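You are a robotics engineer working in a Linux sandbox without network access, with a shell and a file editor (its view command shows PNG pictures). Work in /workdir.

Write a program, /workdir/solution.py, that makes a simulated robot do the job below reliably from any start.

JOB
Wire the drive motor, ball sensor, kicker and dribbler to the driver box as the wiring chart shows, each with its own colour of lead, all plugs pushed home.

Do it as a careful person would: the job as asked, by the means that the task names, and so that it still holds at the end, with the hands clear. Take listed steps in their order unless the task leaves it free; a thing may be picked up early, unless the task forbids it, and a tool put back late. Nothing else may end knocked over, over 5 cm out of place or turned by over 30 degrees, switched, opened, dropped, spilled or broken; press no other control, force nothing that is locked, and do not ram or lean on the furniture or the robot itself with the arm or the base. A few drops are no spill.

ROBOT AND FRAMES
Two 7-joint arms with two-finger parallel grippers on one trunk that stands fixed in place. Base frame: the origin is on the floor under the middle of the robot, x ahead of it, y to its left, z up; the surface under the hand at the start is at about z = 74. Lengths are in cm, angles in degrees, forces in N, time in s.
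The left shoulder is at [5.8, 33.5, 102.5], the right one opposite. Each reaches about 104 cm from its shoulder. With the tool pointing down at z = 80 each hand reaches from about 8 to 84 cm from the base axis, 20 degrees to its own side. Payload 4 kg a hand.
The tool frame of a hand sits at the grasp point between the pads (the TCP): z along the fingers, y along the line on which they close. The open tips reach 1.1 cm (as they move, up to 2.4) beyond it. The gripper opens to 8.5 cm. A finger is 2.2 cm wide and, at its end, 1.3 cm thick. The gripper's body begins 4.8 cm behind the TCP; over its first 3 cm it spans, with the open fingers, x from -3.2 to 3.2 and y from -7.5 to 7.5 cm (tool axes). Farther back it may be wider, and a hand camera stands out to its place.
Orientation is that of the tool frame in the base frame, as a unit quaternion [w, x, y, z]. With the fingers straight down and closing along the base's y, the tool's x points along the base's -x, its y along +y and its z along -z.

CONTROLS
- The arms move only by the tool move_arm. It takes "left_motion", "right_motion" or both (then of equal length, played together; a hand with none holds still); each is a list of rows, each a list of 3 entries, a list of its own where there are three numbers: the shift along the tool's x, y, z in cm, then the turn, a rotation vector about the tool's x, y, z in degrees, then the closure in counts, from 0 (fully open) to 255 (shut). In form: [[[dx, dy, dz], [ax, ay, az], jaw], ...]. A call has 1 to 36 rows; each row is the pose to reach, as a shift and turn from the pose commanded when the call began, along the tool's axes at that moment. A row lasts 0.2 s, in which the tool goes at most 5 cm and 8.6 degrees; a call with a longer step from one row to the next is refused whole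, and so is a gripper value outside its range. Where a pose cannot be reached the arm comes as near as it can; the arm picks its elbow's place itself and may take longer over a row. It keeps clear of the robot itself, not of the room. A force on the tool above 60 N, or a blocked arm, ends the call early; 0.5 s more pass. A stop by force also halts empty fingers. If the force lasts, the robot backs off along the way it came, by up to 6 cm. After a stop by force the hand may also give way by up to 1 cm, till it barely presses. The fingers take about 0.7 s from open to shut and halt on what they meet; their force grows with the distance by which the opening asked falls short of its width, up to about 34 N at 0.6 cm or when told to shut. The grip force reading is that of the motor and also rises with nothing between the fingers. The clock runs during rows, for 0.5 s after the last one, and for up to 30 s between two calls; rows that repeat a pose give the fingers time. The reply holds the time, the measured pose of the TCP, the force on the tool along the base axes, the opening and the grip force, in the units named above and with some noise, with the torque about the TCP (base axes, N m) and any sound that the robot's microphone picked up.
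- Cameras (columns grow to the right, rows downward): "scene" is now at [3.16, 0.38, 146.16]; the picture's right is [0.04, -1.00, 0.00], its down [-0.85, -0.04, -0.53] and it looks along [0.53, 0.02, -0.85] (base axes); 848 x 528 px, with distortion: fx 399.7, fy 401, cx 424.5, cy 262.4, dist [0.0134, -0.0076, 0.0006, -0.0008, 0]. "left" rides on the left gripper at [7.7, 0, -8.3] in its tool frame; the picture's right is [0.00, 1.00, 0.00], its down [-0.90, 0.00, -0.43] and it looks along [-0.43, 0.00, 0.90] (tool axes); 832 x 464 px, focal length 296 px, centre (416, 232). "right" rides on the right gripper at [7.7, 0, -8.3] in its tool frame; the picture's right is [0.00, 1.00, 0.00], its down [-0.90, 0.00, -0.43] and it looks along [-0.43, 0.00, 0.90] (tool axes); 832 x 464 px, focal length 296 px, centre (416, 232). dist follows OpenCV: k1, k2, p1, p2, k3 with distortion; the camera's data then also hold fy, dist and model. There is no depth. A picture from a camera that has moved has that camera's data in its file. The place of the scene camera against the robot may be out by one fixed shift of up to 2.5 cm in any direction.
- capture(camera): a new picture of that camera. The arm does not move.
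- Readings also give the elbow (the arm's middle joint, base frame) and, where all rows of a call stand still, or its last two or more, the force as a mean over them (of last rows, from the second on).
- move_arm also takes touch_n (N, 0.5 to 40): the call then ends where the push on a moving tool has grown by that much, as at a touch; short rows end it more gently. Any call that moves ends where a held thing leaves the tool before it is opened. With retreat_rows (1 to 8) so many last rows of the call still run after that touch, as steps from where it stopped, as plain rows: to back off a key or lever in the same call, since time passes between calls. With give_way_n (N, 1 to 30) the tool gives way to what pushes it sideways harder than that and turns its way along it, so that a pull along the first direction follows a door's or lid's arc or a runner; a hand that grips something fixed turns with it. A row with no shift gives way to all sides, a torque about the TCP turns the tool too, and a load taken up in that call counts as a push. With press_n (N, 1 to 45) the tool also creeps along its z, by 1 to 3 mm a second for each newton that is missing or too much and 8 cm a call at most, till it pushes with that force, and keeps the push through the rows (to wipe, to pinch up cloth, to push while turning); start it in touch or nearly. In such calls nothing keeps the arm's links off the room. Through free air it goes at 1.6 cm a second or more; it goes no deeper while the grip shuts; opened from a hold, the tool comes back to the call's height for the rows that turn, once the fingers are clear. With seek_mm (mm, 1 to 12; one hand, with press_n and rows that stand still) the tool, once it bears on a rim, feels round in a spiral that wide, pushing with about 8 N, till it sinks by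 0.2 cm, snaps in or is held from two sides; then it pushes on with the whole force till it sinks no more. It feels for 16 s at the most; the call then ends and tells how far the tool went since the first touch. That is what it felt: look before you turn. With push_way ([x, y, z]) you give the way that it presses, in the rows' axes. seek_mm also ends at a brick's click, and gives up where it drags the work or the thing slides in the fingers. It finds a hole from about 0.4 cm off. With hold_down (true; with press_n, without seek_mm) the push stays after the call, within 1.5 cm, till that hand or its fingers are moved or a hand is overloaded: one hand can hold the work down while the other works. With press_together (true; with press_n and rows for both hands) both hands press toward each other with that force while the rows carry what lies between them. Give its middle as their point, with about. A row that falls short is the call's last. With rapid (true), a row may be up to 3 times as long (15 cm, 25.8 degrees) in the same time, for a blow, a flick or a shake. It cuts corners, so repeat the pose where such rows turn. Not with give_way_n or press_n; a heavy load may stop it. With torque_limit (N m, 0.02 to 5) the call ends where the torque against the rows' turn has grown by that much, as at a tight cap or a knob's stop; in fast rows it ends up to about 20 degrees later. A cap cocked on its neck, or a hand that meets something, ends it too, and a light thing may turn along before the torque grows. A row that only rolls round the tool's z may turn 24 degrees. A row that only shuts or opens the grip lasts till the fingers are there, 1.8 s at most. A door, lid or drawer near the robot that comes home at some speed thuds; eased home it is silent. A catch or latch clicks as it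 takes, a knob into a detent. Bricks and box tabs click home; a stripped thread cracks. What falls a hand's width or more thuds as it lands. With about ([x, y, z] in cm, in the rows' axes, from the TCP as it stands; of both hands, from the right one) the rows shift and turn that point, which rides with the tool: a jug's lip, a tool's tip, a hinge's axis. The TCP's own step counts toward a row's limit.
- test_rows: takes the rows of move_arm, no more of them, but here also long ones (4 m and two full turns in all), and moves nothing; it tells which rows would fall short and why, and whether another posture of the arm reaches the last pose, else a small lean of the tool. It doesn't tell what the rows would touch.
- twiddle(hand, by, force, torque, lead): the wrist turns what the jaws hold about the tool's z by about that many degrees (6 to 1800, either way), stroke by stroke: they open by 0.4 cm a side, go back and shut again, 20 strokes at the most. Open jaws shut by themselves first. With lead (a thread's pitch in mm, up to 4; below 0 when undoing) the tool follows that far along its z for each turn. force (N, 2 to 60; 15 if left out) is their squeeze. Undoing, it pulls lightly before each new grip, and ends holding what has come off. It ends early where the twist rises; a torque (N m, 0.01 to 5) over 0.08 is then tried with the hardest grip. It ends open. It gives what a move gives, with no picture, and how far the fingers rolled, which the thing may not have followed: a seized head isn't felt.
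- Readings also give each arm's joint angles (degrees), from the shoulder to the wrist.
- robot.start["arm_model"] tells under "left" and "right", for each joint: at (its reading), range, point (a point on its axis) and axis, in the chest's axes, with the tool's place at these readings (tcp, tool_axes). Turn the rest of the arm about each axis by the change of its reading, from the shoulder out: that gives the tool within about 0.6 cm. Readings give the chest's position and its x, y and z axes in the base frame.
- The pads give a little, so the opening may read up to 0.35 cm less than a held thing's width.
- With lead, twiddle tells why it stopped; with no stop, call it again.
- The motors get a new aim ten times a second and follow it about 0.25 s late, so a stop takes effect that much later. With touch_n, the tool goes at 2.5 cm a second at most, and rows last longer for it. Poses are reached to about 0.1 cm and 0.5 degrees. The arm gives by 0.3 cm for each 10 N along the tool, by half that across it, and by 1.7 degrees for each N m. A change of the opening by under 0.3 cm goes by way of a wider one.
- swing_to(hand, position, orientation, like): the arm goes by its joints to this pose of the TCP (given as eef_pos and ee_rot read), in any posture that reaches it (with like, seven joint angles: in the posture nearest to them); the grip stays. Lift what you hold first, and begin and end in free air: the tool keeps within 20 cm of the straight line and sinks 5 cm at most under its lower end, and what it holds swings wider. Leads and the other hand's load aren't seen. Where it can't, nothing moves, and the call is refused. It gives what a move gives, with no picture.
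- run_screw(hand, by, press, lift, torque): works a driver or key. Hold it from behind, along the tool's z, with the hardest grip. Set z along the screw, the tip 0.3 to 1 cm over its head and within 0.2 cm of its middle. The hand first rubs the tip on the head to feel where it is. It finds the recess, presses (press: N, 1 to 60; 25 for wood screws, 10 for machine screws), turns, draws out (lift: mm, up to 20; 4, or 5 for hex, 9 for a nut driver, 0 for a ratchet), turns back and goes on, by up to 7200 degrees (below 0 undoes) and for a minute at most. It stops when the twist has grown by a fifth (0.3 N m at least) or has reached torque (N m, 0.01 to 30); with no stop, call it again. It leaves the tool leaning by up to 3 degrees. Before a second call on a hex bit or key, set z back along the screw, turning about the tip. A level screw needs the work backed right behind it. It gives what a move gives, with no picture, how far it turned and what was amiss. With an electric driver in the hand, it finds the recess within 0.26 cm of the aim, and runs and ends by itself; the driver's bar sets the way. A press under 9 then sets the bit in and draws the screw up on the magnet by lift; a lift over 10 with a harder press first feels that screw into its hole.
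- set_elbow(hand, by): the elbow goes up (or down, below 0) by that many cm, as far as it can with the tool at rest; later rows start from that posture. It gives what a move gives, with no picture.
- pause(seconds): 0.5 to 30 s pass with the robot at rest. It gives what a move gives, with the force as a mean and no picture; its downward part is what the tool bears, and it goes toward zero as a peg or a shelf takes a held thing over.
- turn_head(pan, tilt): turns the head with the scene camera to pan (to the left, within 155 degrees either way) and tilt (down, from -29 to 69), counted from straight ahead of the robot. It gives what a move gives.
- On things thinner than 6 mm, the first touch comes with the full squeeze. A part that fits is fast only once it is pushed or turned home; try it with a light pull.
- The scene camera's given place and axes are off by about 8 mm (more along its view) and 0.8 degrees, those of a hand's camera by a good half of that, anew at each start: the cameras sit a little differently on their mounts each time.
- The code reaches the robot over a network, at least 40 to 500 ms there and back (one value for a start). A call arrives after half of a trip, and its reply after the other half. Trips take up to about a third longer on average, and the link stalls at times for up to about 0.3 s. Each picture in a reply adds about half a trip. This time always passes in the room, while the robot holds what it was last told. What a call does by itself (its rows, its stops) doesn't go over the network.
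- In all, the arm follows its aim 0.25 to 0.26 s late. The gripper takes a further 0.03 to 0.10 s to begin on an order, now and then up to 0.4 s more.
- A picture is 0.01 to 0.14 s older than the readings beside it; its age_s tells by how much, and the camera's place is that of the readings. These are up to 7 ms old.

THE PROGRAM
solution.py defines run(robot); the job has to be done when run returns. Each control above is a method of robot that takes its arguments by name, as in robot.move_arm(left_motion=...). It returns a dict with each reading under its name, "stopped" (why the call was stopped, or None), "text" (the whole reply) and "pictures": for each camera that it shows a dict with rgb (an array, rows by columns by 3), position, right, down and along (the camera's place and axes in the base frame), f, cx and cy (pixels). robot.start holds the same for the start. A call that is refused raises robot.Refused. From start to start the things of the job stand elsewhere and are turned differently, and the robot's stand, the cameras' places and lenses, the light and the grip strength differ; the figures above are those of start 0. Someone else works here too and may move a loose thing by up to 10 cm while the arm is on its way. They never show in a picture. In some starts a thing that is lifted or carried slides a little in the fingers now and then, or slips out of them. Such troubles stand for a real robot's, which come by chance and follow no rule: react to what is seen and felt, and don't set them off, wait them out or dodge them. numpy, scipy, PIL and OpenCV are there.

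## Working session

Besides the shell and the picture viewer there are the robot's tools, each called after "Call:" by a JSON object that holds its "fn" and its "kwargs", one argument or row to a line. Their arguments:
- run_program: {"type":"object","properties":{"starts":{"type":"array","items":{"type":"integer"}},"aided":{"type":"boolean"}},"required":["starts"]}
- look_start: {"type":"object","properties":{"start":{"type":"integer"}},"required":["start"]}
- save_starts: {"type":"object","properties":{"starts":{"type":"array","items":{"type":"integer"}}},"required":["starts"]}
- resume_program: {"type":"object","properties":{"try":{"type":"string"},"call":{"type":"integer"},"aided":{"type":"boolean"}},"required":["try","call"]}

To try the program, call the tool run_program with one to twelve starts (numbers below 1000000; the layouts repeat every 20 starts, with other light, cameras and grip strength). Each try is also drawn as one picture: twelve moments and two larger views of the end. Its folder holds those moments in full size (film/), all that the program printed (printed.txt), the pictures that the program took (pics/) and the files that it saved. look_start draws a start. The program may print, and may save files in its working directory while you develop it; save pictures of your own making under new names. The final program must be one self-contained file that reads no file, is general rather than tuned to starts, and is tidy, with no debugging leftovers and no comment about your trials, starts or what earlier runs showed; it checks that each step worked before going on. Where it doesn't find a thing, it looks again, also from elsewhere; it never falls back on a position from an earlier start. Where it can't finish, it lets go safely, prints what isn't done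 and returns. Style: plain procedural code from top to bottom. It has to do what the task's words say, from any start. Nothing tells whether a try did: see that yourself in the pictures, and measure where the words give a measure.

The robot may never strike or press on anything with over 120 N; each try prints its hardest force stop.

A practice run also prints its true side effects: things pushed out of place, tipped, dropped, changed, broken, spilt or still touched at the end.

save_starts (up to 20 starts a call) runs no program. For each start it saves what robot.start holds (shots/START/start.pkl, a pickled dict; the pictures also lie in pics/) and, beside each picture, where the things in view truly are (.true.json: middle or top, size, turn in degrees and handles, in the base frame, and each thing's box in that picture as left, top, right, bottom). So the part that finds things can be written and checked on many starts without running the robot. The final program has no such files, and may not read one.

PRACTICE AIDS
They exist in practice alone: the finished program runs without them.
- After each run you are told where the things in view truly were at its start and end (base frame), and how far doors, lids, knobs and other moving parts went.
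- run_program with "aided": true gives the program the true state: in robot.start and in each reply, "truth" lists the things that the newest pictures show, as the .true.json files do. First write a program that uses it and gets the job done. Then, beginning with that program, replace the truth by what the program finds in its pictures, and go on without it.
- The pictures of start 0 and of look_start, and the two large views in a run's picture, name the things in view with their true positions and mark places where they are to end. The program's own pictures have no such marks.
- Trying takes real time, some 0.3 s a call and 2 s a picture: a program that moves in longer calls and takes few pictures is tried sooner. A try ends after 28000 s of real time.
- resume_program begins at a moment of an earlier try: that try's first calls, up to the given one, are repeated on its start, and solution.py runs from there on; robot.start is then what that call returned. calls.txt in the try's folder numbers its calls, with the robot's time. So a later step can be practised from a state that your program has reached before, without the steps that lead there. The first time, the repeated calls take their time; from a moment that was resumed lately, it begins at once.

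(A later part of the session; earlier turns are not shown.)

View /workdir/v/g2.png

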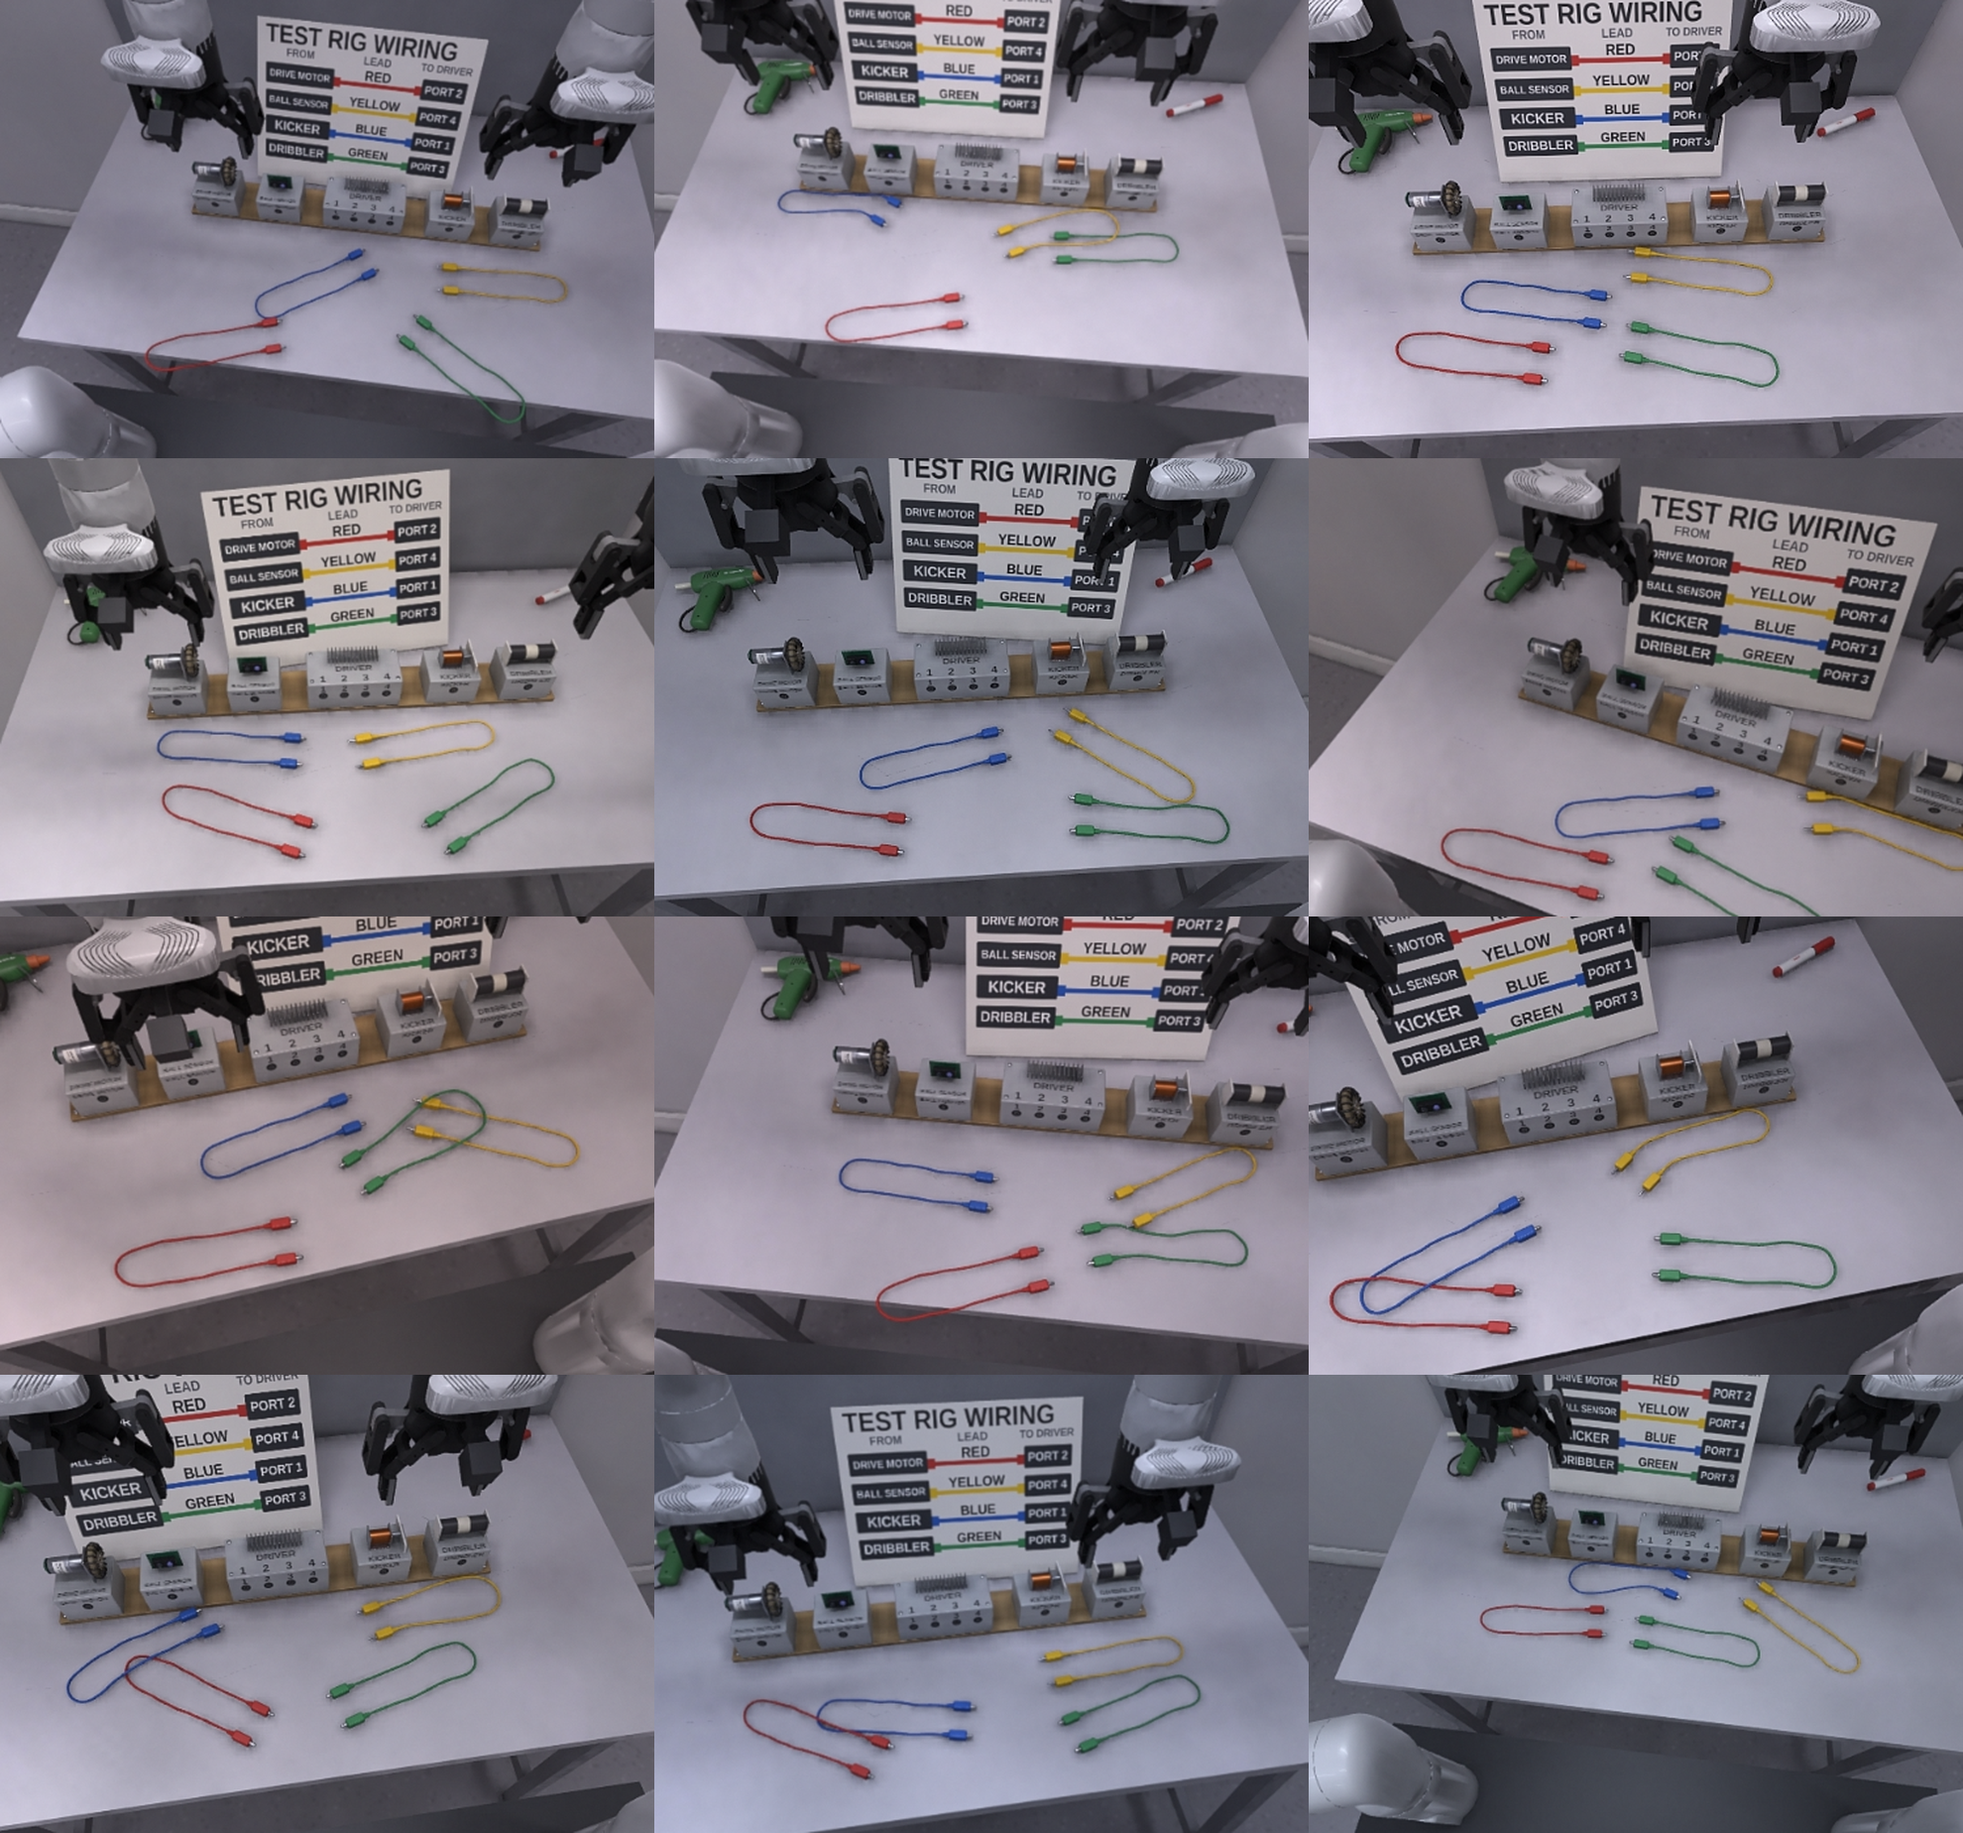

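```bash
cd /workdir; mkdir -p dev; cat > dev/base.py <<'EOF'
import numpy as np, cv2, pickle, os, sys, time
from scipy.spatial.transform import Rotation as Rot

def rot_of(q):
    return Rot.from_quat([q[1], q[2], q[3], q[0]]).as_matrix()

def quat_of(R):
    x, y, z, w = Rot.from_matrix(R).as_quat()
    return [float(w), float(x), float(y), float(z)]

def tool_rot(yaw, lean=0.0):
    """Fingers down, -x of the tool along heading yaw; lean tips the fingers forward."""
    return (Rot.from_euler('z', yaw, degrees=True) * Rot.from_euler('y', 180 - lean, degrees=True)).as_matrix()

class S: pass
st = S()
def init(robot):
    st.robot = robot; st.r = robot.start; st.jaw = {'left': 0, 'right': 0}; st.n = 0

def pose(h):
    return np.array(st.r[h + '_eef_pos'], float), rot_of(st.r[h + '_ee_rot'])

def goto(h, p, R=None, jaw=None, step=3.0, astep=7.0, hold=0, **kw):
    p0, R0 = pose(h)
    if R is None: R = R0
    if jaw is not None: st.jaw[h] = jaw
    d = R0.T @ (np.array(p, float) - p0)
    rv = np.degrees(Rot.from_matrix(R0.T @ R).as_rotvec())
    n = int(max(1, np.ceil(np.linalg.norm(d) / step), np.ceil(np.linalg.norm(rv) / astep)))
    rows = [[(d * k / n).tolist(), (rv * k / n).tolist(), st.jaw[h]] for k in range(1, n + 1)]
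    rows += [rows[-1]] * hold
    st.r = st.robot.move_arm(**{h + '_motion': rows}, **kw)
    return st.r

def save(name, r=None):
    r = r or st.r
    pickle.dump(r, open(name + '.pkl', 'wb'))
EOF
cat dev/base.py > solution.py; cat >> solution.py <<'EOF'

def run(robot):
    init(robot)
    print(os.getcwd(), [a for a in dir(robot) if not a.startswith('_')])
    r = goto('left', [40, 35, 105], tool_rot(0))
    print(r['text']); print(r.keys(), r['pictures'].keys())
    i = 0
    for p, yaw, lean in [([50, -3, 92], 0, 20), ([52, -3, 84], 0, 20), ([54, -3, 80], 0, 25), ([53, -20, 82], 0, 25), ([53, -33, 82], 0, 25), ([50, 12, 84], 0, 25), ([45.5, -1.1, 79], 80, 0), ([46.5, -15.8, 79], 70, 0)]:
        r = goto('right', p, tool_rot(yaw, lean))
        print(r['time'], r['right_eef_pos'], r['right_joint angles'], r['stopped'], r['pictures'].keys())
        r = robot.capture(camera='right')
        print(r['time'], r.keys(), r['pictures'].keys())
        save(f'view{i}', r); i += 1
    print(r['text'])
    r = robot.capture(camera='scene')
    goto('right', [45, -20, 100], tool_rot(0))
EOF
```

```text
(no output)
```

Call:
{"fn": "run_program", "kwargs": {
  "starts": [0],
  "aided": true
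}}

```text
start 0: the program crashed; ended at 5 s after 3 calls; force stops 0; side effects: none; picture: runs/002_start0/film.png
truly, at the start (base frame, cm): red lead middle [32.9, 18.1, 74.3]; red plug middle [31.0, 5.3, 74.7], turned 102.0 degrees; red plug middle [36.2, 5.6, 74.7], turned 50.0 degrees; yellow lead middle [39.9, -27.3, 74.4]; yellow plug middle [41.5, -14.2, 74.7], turned -110.0 degrees; yellow plug middle [46.5, -15.8, 74.7], turned 178.0 degrees; blue lead middle [45.1, 20.0, 74.3]; blue plug middle [46.4, 7.1, 74.7], turned -179.0 degrees; blue plug middle [51.4, 8.6, 74.7], turned 164.0 degrees; green lead middle [40.6, -13.1, 74.3]; green plug middle [40.4, -0.1, 74.7], turned 121.0 degrees; green plug middle [45.5, -1.1, 74.7], turned 90.0 degrees; wiring chart middle [74.7, -3.2, 87.3], turned -88.0 degrees
truly, at the end (base frame, cm): red lead middle [32.9, 18.1, 74.3]; red plug middle [31.0, 5.3, 74.7], turned 102.0 degrees; red plug middle [36.2, 5.6, 74.7], turned 50.0 degrees; yellow lead middle [39.9, -27.3, 74.4]; yellow plug middle [41.5, -14.2, 74.7], turned -110.0 degrees; yellow plug middle [46.5, -15.8, 74.7], turned 178.0 degrees; blue lead middle [45.1, 20.0, 74.3]; blue plug middle [46.4, 7.1, 74.7], turned -179.0 degrees; blue plug middle [51.4, 8.6, 74.7], turned 164.0 degrees; green lead middle [40.6, -13.1, 74.3]; green plug middle [40.4, -0.1, 74.7], turned 121.0 degrees; green plug middle [45.5, -1.1, 74.7], turned 90.0 degrees; wiring chart middle [74.7, -3.2, 87.3], turned -88.0 degrees
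/workdir/runs/002_start0 ['Refused', 'start']
time: 1.9
left_eef_pos: [40.04, 34.97, 104.92]
left_ee_rot: [0.002, 0.0, 1.0, -0.001]
left_force: [0.3, -0.5, 0.1]
left_torque: [0.03, -0.02, -0.01]
left_finger_gap: 8.53
left_finger_force: 0.1
left_joint angles: [-64.9, 24.2, -85.5, 99.1, 24.5, 79.7, 155.3]
left_elbow: [12.08, 48.55, 140.89]
right_eef_pos: [49.05, -23.41, 105.27]
right_ee_rot: [0.0, 0.0, 1.0, 0.001]
right_force: [-0.2, 0.1, 0.8]
right_torque: [0.0, 0.03, -0.02]
right_finger_gap: 8.52
right_finger_force: 0.0
right_joint angles: [-24.6, 29.4, -60.8, 81.6, 25.5, 83.7, 144.3]
right_elbow: [24.17, -42.16, 139.52]
left joints allow a turn about the tool's z of: [60.0, -350.0]
chest position: [-0.01, 0.01, 102.46]
chest axes: [[1.0, 0.0, 0.0], [0.0, 1.0, 0.0], [0.0, 0.0, 1.0]]
head pan, tilt: [2.5, 58.0]
dict_keys(['stopped', 'text', 'time', 'left_eef_pos', 'left_ee_rot', 'left_force', 'left_torque', 'left_finger_gap', 'left_finger_force', 'left_joint angles', 'left_elbow', 'right_eef_pos', 'right_ee_rot', 'right_force', 'right_torque', 'right_finger_gap', 'right_finger_force', 'right_joint angles', 'right_elbow', "left joints allow a turn about the tool's z of", 'chest position', 'chest axes', 'head pan, tilt', 'truth', 'pictures']) dict_keys([])
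4.3 [50.03, -2.98, 92.21] [13.2, 35.2, -44.4, 97.2, 51.1, 53.5, 99.9] None dict_keys([])
Traceback (most recent call last):
  File "solution.py", line 49, in run
    print(r['time'], r.keys(), r['pictures'].keys())
          ~^^^^^^^^
KeyError: 'time'
```

```bash
cd /workdir; sed -i "s/print(r\['time'\], r.keys(), r\['pictures'\].keys())/print(r.keys(), r['pictures'].keys()); r['pose'] = pose('right')/" solution.py; tail -15 solution.py
```

```text
def run(robot):
    init(robot)
    print(os.getcwd(), [a for a in dir(robot) if not a.startswith('_')])
    r = goto('left', [40, 35, 105], tool_rot(0))
    print(r['text']); print(r.keys(), r['pictures'].keys())
    i = 0
    for p, yaw, lean in [([50, -3, 92], 0, 20), ([52, -3, 84], 0, 20), ([54, -3, 80], 0, 25), ([53, -20, 82], 0, 25), ([53, -33, 82], 0, 25), ([50, 12, 84], 0, 25), ([45.5, -1.1, 79], 80, 0), ([46.5, -15.8, 79], 70, 0)]:
        r = goto('right', p, tool_rot(yaw, lean))
        print(r['time'], r['right_eef_pos'], r['right_joint angles'], r['stopped'], r['pictures'].keys())
        r = robot.capture(camera='right')
        print(r.keys(), r['pictures'].keys()); r['pose'] = pose('right')
        save(f'view{i}', r); i += 1
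    print(r['text'])
    r = robot.capture(camera='scene')
    goto('right', [45, -20, 100], tool_rot(0))
```

Call:
{"fn": "run_program", "kwargs": {
  "starts": [0],
  "aided": true
}}

```text
start 0: the program ran to its end; ended at 24 s after 19 calls; force stops 1, the hardest at 60 N; side effects: none; picture: runs/003_start0/film.png
truly, at the start (base frame, cm): red lead middle [32.9, 18.1, 74.3]; red plug middle [31.0, 5.3, 74.7], turned 102.0 degrees; red plug middle [36.2, 5.6, 74.7], turned 50.0 degrees; yellow lead middle [39.9, -27.3, 74.4]; yellow plug middle [41.5, -14.2, 74.7], turned -110.0 degrees; yellow plug middle [46.5, -15.8, 74.7], turned 178.0 degrees; blue lead middle [45.1, 20.0, 74.3]; blue plug middle [46.4, 7.1, 74.7], turned -179.0 degrees; blue plug middle [51.4, 8.6, 74.7], turned 164.0 degrees; green lead middle [40.6, -13.1, 74.3]; green plug middle [40.4, -0.1, 74.7], turned 121.0 degrees; green plug middle [45.5, -1.1, 74.7], turned 90.0 degrees; wiring chart middle [74.7, -3.2, 87.3], turned -88.0 degrees
truly, at the end (base frame, cm): red lead middle [32.9, 18.1, 74.3]; red plug middle [31.0, 5.3, 74.7], turned 102.0 degrees; red plug middle [36.2, 5.6, 74.7], turned 50.0 degrees; yellow lead middle [39.9, -27.3, 74.4]; yellow plug middle [41.5, -14.2, 74.7], turned -110.0 degrees; yellow plug middle [46.5, -15.8, 74.7], turned 178.0 degrees; blue lead middle [45.1, 20.0, 74.3]; blue plug middle [46.4, 7.1, 74.7], turned -179.0 degrees; blue plug middle [51.4, 8.6, 74.7], turned 164.0 degrees; green lead middle [40.6, -13.1, 74.3]; green plug middle [40.4, -0.1, 74.7], turned 121.0 degrees; green plug middle [45.5, -1.1, 74.7], turned 90.0 degrees; wiring chart middle [74.7, -3.2, 87.3], turned -88.0 degrees
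: [12.08, 48.55, 140.99]
right_eef_pos: [49.05, -23.41, 105.27]
right_ee_rot: [0.0, 0.0, 1.0, 0.001]
right_force: [-0.2, 0.1, 0.8]
right_torque: [0.0, 0.03, -0.02]
right_finger_gap: 8.52
right_finger_force: 0.0
right_joint angles: [-24.6, 29.4, -60.8, 81.6, 25.5, 83.7, 144.3]
right_elbow: [24.17, -42.16, 139.52]
left joints allow a turn about the tool's z of: [60.0, -350.0]
chest position: [-0.01, 0.01, 102.46]
chest axes: [[1.0, 0.0, 0.0], [0.0, 1.0, 0.0], [0.0, 0.0, 1.0]]
head pan, tilt: [2.5, 58.0]
dict_keys(['stopped', 'text', 'time', 'left_eef_pos', 'left_ee_rot', 'left_force', 'left_torque', 'left_finger_gap', 'left_finger_force', 'left_joint angles', 'left_elbow', 'right_eef_pos', 'right_ee_rot', 'right_force', 'right_torque', 'right_finger_gap', 'right_finger_force', 'right_joint angles', 'right_elbow', "left joints allow a turn about the tool's z of", 'chest position', 'chest axes', 'head pan, tilt', 'truth', 'pictures']) dict_keys([])
4.3 [49.96, -2.95, 92.2] [13.3, 35.1, -44.4, 97.3, 51.1, 53.5, 99.7] None dict_keys([])
dict_keys(['stopped', 'text', 'taken', 'truth', 'pictures']) dict_keys(['right'])
5.9 [51.76, -3.04, 83.94] [16.7, 42.8, -37.2, 100.2, 60.5, 44.5, 91.7] None dict_keys([])
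dict_keys(['stopped', 'text', 'taken', 'truth', 'pictures']) dict_keys(['right'])
7.2 [53.05, -2.85, 81.77] [21.8, 44.2, -30.8, 103.2, 71.9, 40.0, 79.2] None dict_keys([])
dict_keys(['stopped', 'text', 'taken', 'truth', 'pictures']) dict_keys(['right'])
8.6 [53.29, -3.99, 81.78] [19.2, 42.7, -30.3, 106.4, 74.9, 35.2, 78.1] stopped in row 3 (right hand): the force on the tool passed its limit at 60 N (the readings are from after the stop); the commanded pose is now the measured one dict_keys([])
dict_keys(['stopped', 'text', 'taken', 'truth', 'pictures']) dict_keys(['right'])
11.5 [52.89, -33.01, 82.01] [-14.2, 31.9, -18.7, 125.5, 97.9, 9.6, 84.4] None dict_keys([])
dict_keys(['stopped', 'text', 'taken', 'truth', 'pictures']) dict_keys(['right'])
15.6 [50.1, 12.07, 83.61] [37.4, 51.4, -33.3, 81.8, 61.4, 55.0, 84.1] None dict_keys([])
dict_keys(['stopped', 'text', 'taken', 'truth', 'pictures']) dict_keys(['right'])
18.9 [45.49, -1.27, 79.29] [5.6, 62.9, -64.5, 91.6, 61.3, 66.7, 175.4] None dict_keys([])
dict_keys(['stopped', 'text', 'taken', 'truth', 'pictures']) dict_keys(['right'])
20.8 [46.26, -15.82, 79.09] [-14.4, 58.3, -64.6, 105.7, 62.0, 60.4, 173.2] None dict_keys([])
dict_keys(['stopped', 'text', 'taken', 'truth', 'pictures']) dict_keys(['right'])
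taken
```

View /workdir/runs/003_start0/film.png

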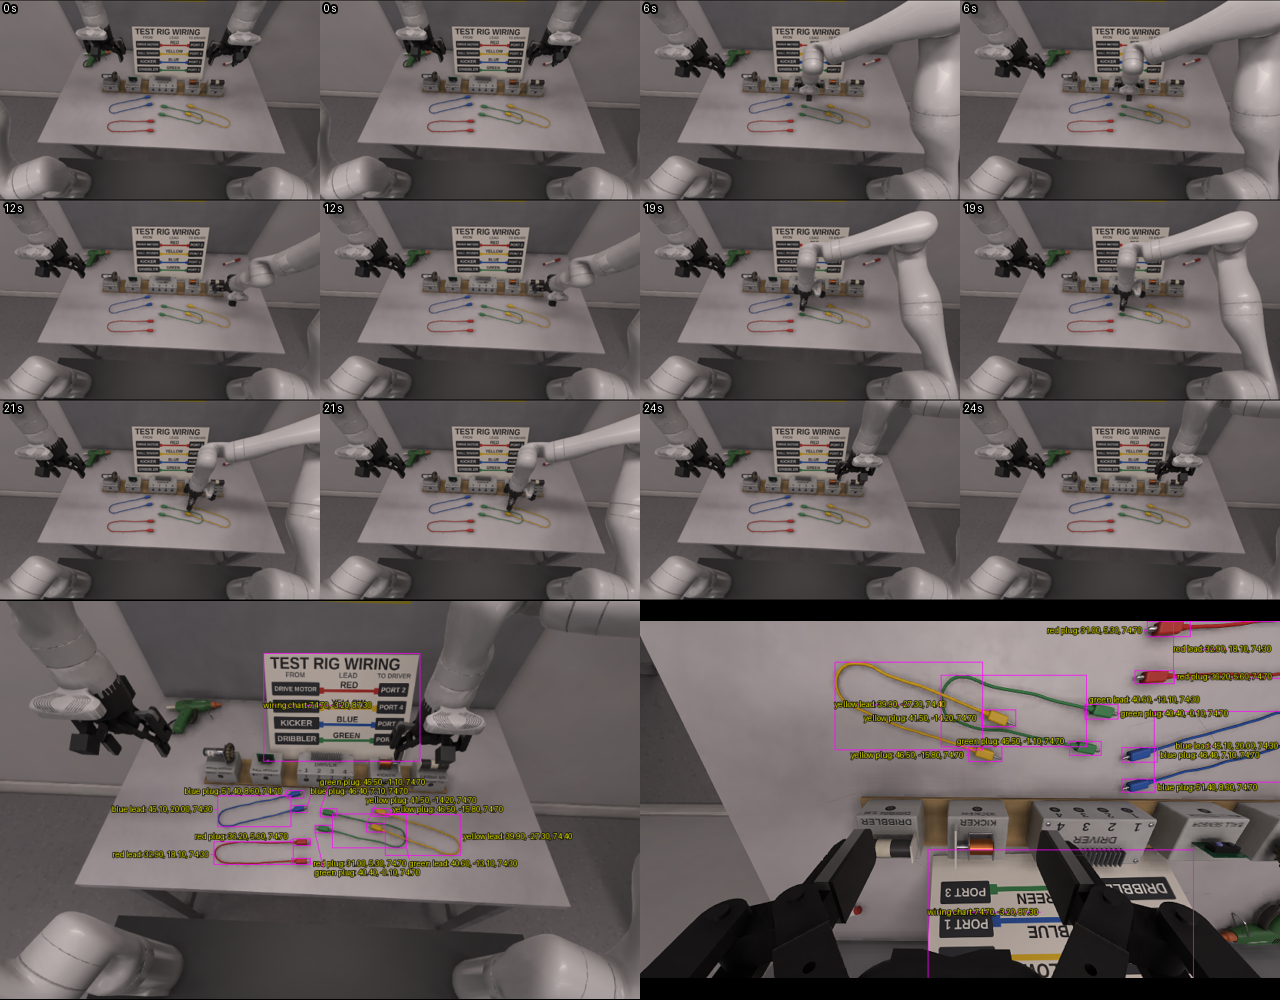

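```bash
cd /workdir; ls -R runs/003_start0 | head -70; cat runs/003_start0/calls.txt | cut -c1-200; python3 -c "
from PIL import Image
import pickle
W=Image.new('RGB',(2*832,4*464))
for i in range(8):
    r=pickle.load(open(f'runs/003_start0/view{i}.pkl','rb'))
    W.paste(Image.fromarray(r['pictures']['right']['rgb']),((i%2)*832,(i//2)*464))
W.save('v/a.png')
"
```

```text
runs/003_start0:
calls.txt
film
film.png
pics
printed.txt
solution.py
view0.pkl
view1.pkl
view2.pkl
view3.pkl
view4.pkl
view5.pkl
view6.pkl
view7.pkl

runs/003_start0/film:
00_0s.png
01_0s.png
02_6s.png
03_6s.png
04_12s.png
05_12s.png
06_19s.png
07_19s.png
08_21s.png
09_21s.png
10_24s.png
11_24s.png

runs/003_start0/pics:
000_left.json
000_left.png
000_right.json
000_right.png
000_scene.json
000_scene.png
003_right.json
003_right.png
006_right.json
006_right.png
008_right.json
008_right.png
010_right.json
010_right.png
013_right.json
013_right.png
015_right.json
015_right.png
018_right.json
018_right.png
020_right.json
020_right.png
021_scene.json
021_scene.png
1 1.8 s move_arm
2 4.3 s move_arm
3 4.5 s capture
4 5.9 s move_arm
5 6.1 s capture
6 7.2 s move_arm
7 7.4 s capture
8 8.6 s move_arm
9 8.8 s capture
10 11.5 s move_arm
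11 11.7 s capture
12 15.6 s move_arm
13 15.8 s capture
14 18.9 s move_arm
15 19.1 s capture
16 20.8 s move_arm
17 21.0 s capture
18 21.2 s capture
19 24.1 s move_arm
```

View /workdir/v/a.png

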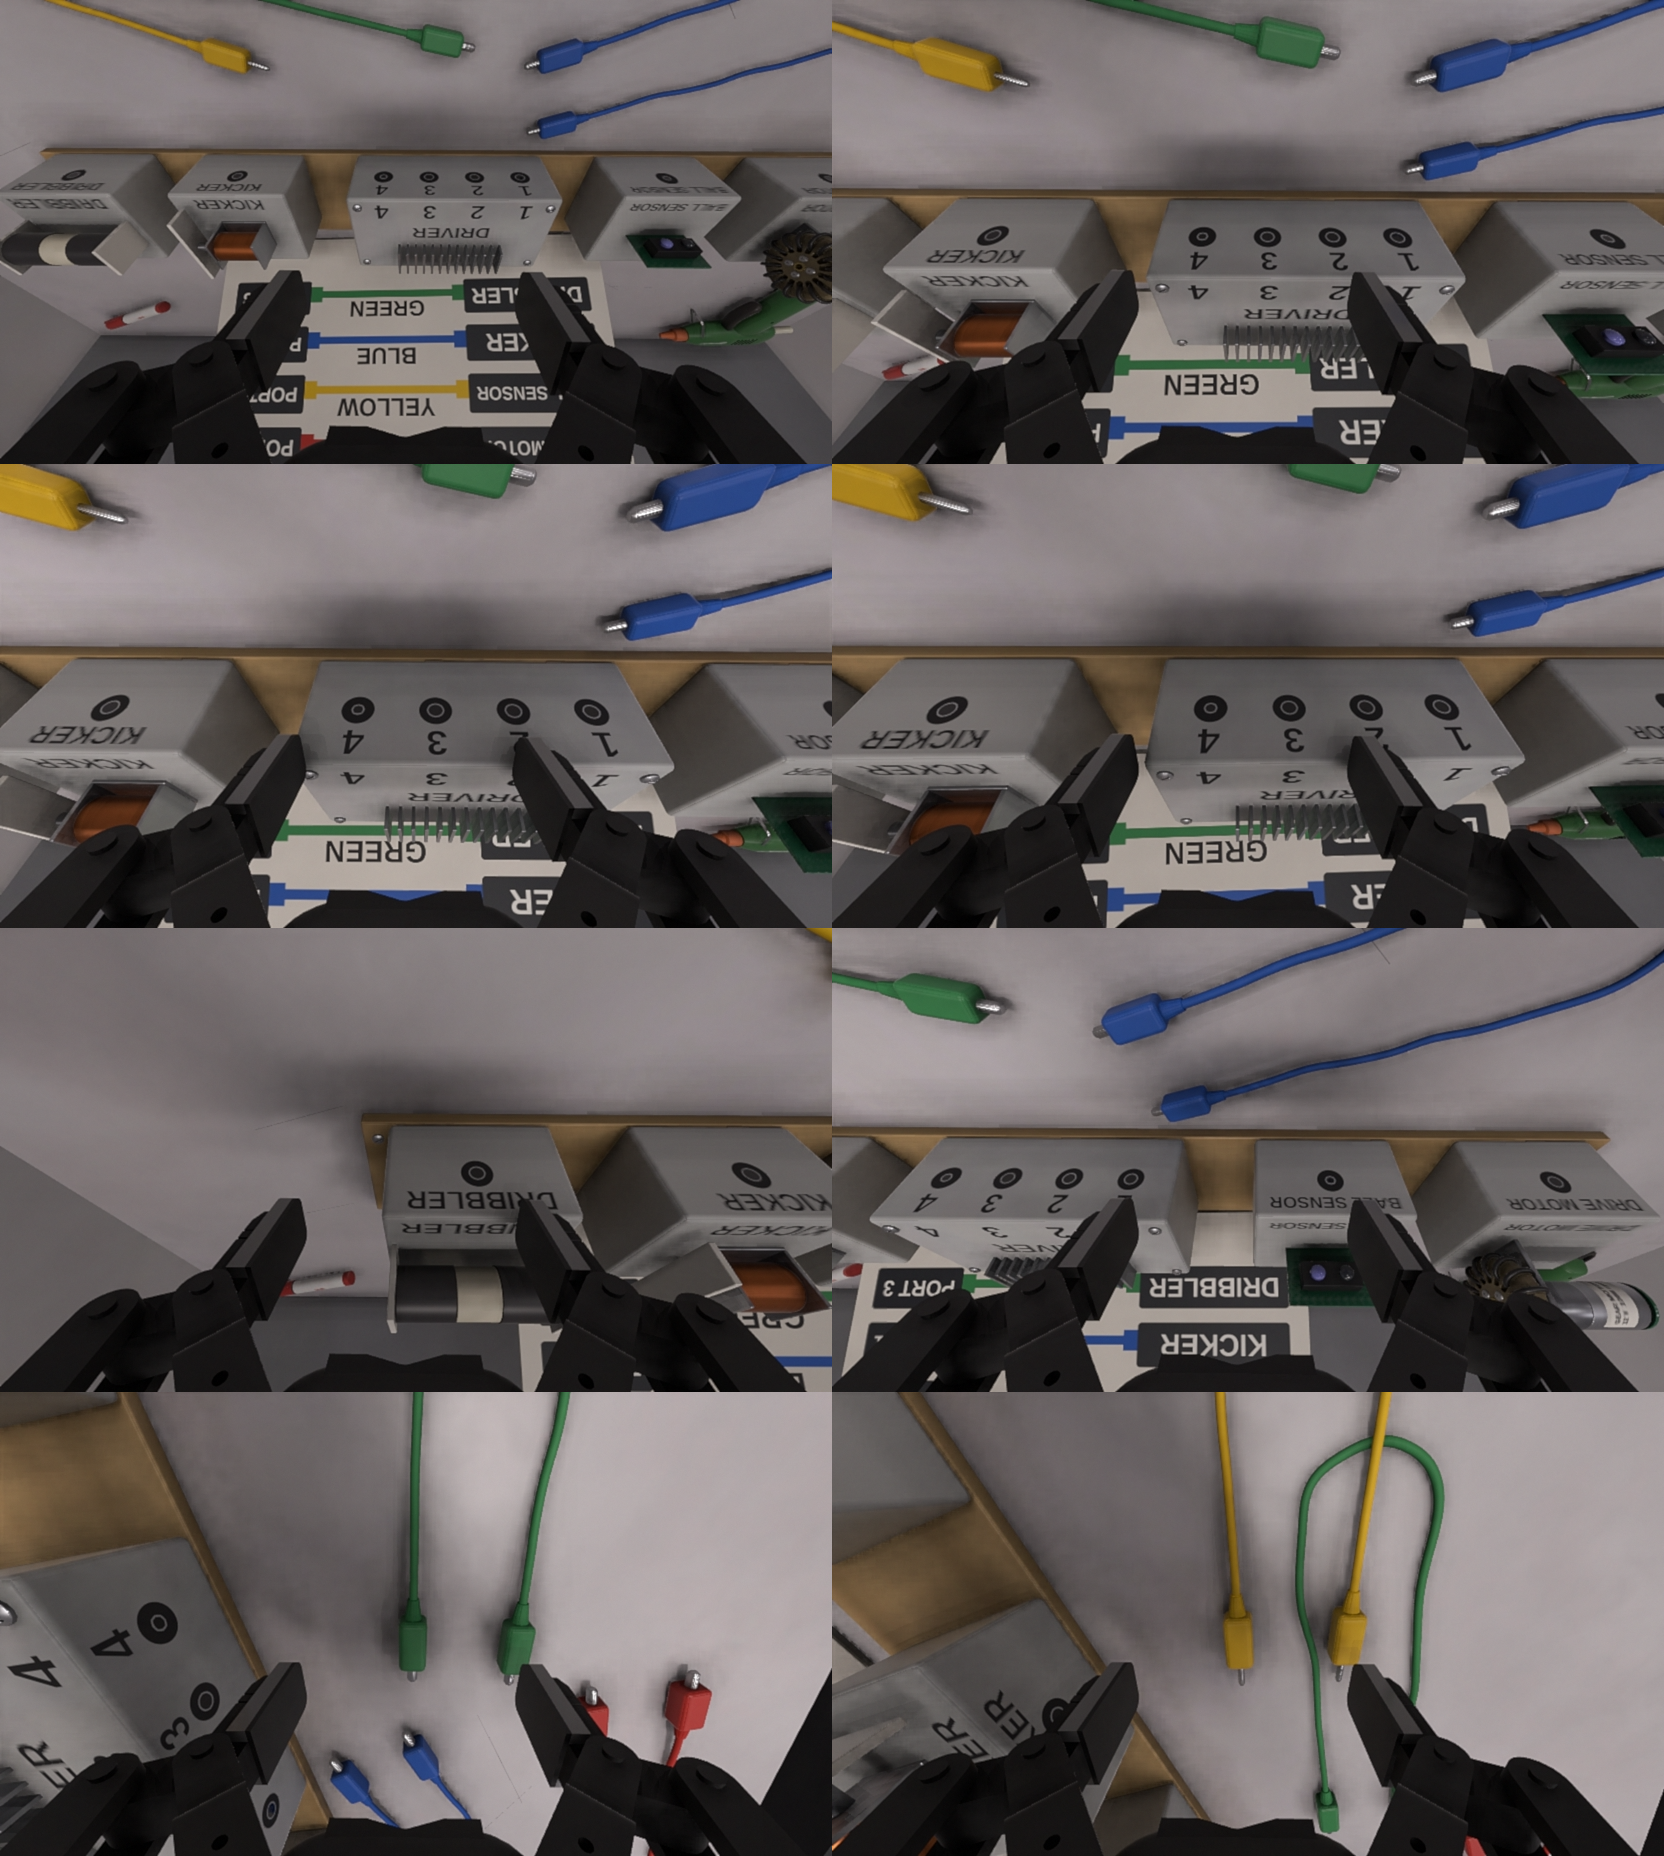

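```bash
cd /workdir; cat > dev/vis.py <<'EOF'
import numpy as np, pickle, cv2
from scipy.optimize import least_squares
def ray(c, u, v):
    x=(u-c['cx'])/c['f']; y=(v-c['cy'])/c.get('fy',c['f'])
    if 'dist' in c:
        x,y=cv2.undistortPoints(np.array([[[x,y]]],float),np.eye(3),np.array(c['dist'],float))[0,0]
    d=np.array(c['along'])+x*np.array(c['right'])+y*np.array(c['down'])
    return np.array(c['position'],float), d/np.linalg.norm(d)
def proj(c,P):
    d=np.asarray(P,float)-c['position']
    z=d@c['along']; x=d@c['right']/z; y=d@c['down']/z
    if 'dist' in c:
        k1,k2,p1,p2,k3=c['dist']; r2=x*x+y*y; k=1+k1*r2+k2*r2*r2+k3*r2**3
        x,y=x*k+2*p1*x*y+p2*(r2+2*x*x), y*k+p1*(r2+2*y*y)+2*p2*x*y
    return np.stack([c['cx']+c['f']*x,c['cy']+c.get('fy',c['f'])*y],-1)
def tri(obs):
    A=np.zeros((3,3));b=np.zeros(3)
    for c,u,v in obs:
        o,d=ray(c,u,v);M=np.eye(3)-np.outer(d,d);A+=M;b+=M@o
    P=np.linalg.solve(A,b)
    return P,[np.round(proj(c,P)-[u,v],1).tolist() for c,u,v in obs]
def onz(c,u,v,z):
    o,d=ray(c,u,v);return o+d*(z-o[2])/d[2]
EOF
python3 -c "
import sys; sys.path.insert(0,'dev')
from vis import *
np.set_printoptions(precision=2,suppress=True)
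V=[pickle.load(open(f'runs/003_start0/view{i}.pkl','rb'))['pictures']['right'] for i in range(8)]
def o(i,X,Y): return (V[i],X-(i%2)*832,Y-(i//2)*464)
print('p4',tri([o(0,385,177),o(1,1202,237),o(2,358,710),o(5,947,1177),o(6,157,1622)]))
print('p3',tri([o(0,429,177),o(1,1267,237),o(2,435,710),o(5,1007,1178),o(6,205,1701)]))
print('p2',tri([o(0,475,177),o(1,1332,237),o(2,513,711),o(5,1069,1178)]))
print('p1',tri([o(0,520,177),o(1,1398,238),o(2,591,712),o(5,1130,1179)]))
print('kick',tri([o(0,236,176),o(1,993,235),o(2,110,708),o(4,750,1174)]))
print('drib',tri([o(0,73,176),o(4,477,1173)]))
print('sens',tri([o(0,668,178),o(1,1608,238),o(5,1330,1181)]))
print('motor',tri([o(0,827,179),o(5,1556,1182)]))
print('screw',tri([o(0,357,208),o(1,1163,287),o(2,311,774),o(5,890,1228)]))
print('board corner',tri([o(0,45,149),o(4,363,1114)]))
print('drib top',tri([o(0,147,257),o(4,560,1300)]))
from PIL import Image
W=Image.new('RGB',(1600,1200))
def cr(i,x,y,w,h,k,X,Y): W.paste(Image.fromarray(V[i]['rgb']).crop((x,y,x+w,y+h)).resize((w*k,h*k),Image.BICUBIC),(X,Y))
cr(2,310,200,320,100,5,0,0)
cr(2,580,0,250,200,3,0,500)
cr(1,60,10,160,100,5,800,500)
W.save('v/a.png')
"
```

```text
p4 (array([53.93, -5.83, 77.53]), [[-3.1, 2.3], [-1.3, 0.7], [-1.5, 0.6], [3.2, 2.6], [18.1, 2.7]])
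p3 (array([53.88, -2.19, 77.58]), [[-2.0, 2.2], [-2.1, 0.8], [-2.1, 1.3], [3.1, 2.0], [14.2, 0.4]])
p2 (array([53.58,  1.53, 77.74]), [[-0.9, 0.2], [0.5, -0.9], [0.8, -0.6], [0.2, 1.2]])
p1 (array([53.55,  5.1 , 77.81]), [[-0.5, 0.5], [-0.3, -1.3], [1.3, -0.4], [0.1, 1.0]])
kick (array([ 53.61, -17.36,  77.67]), [[0.6, 1.1], [-0.6, 0.8], [-0.8, 0.2], [0.4, -2.8]])
drib (array([ 53.54, -30.31,  77.73]), [[-0.3, 0.9], [0.4, -1.5]])
sens (array([53.54, 16.67, 77.9 ]), [[-1.3, 0.0], [1.4, -0.3], [0.6, 0.5]])
motor (array([53.84, 29.91, 77.66]), [[1.1, 0.3], [-1.2, -0.7]])
screw (array([54.34, -7.46, 80.54]), [[0.3, -0.4], [-0.2, -0.4], [-0.6, -0.4], [0.4, 1.2]])
board corner (array([ 53.54, -36.18,  73.59]), [[-0.2, 0.8], [0.2, -1.3]])
drib top (array([ 59.01, -25.57,  81.74]), [[-2.0, 2.9], [0.9, -5.2]])
```

View /workdir/v/a.png

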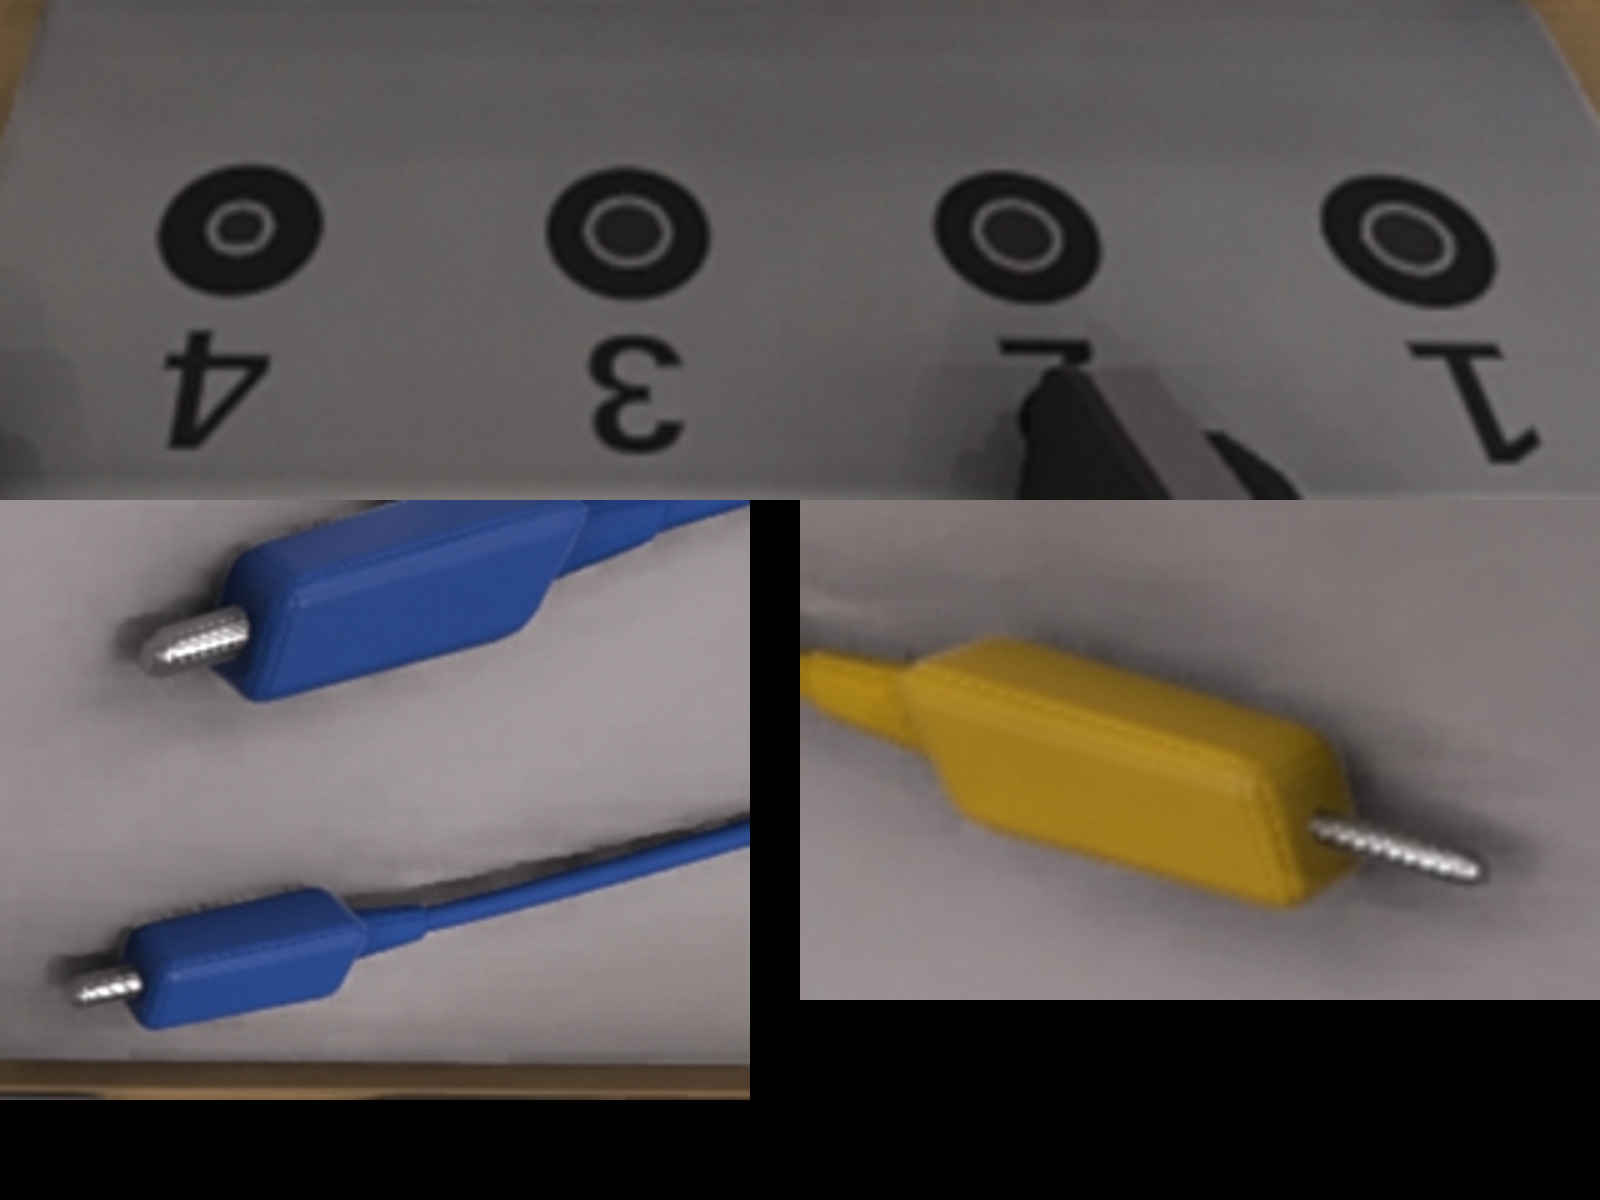

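```bash
cd /workdir; cat dev/base.py > solution.py; cat >> solution.py <<'EOF'

def show(h, tag=''):
    r = st.r
    print(tag, h, r['time'], r[h+'_eef_pos'], r[h+'_ee_rot'], r[h+'_joint angles'], r[h+'_elbow'], r['stopped'], [v for k, v in r.items() if 'allow' in k])

def run(robot):
    init(robot)
    for h, s in (('left', 1), ('right', -1)):
        goto(h, [38, 33*s, 108], tool_rot(0)); show(h)
        j = st.r[h + '_joint angles']
        like = j[:4] + [j[4]-180, -j[5], j[6]-180]
        try:
            st.r = robot.swing_to(hand=h, position=[38, 33*s, 108], orientation=quat_of(tool_rot(0)), like=like)
            show(h, 'swung')
            print(st.r['text'][:300])
        except robot.Refused as e:
            print('refused', e)
    print(robot.test_rows(left_motion=[[[0,0,20],[0,0,90],0]])['text'])
    for h, s in (('left', 1), ('right', -1)):
        for p, yaw, lean in [([36, 5, 88], -90, 10), ([25, 5, 88], -130, 10), ([45, 0, 88], 0, 10), ([45, 30, 88], 0, 10), ([45, 10, 88], 90, 10), ([38, 33, 108], 0, 0)]:
            goto(h, [p[0], p[1]*s, p[2]], tool_rot(yaw*s, lean)); show(h)
EOF
```

```text
(no output)
```

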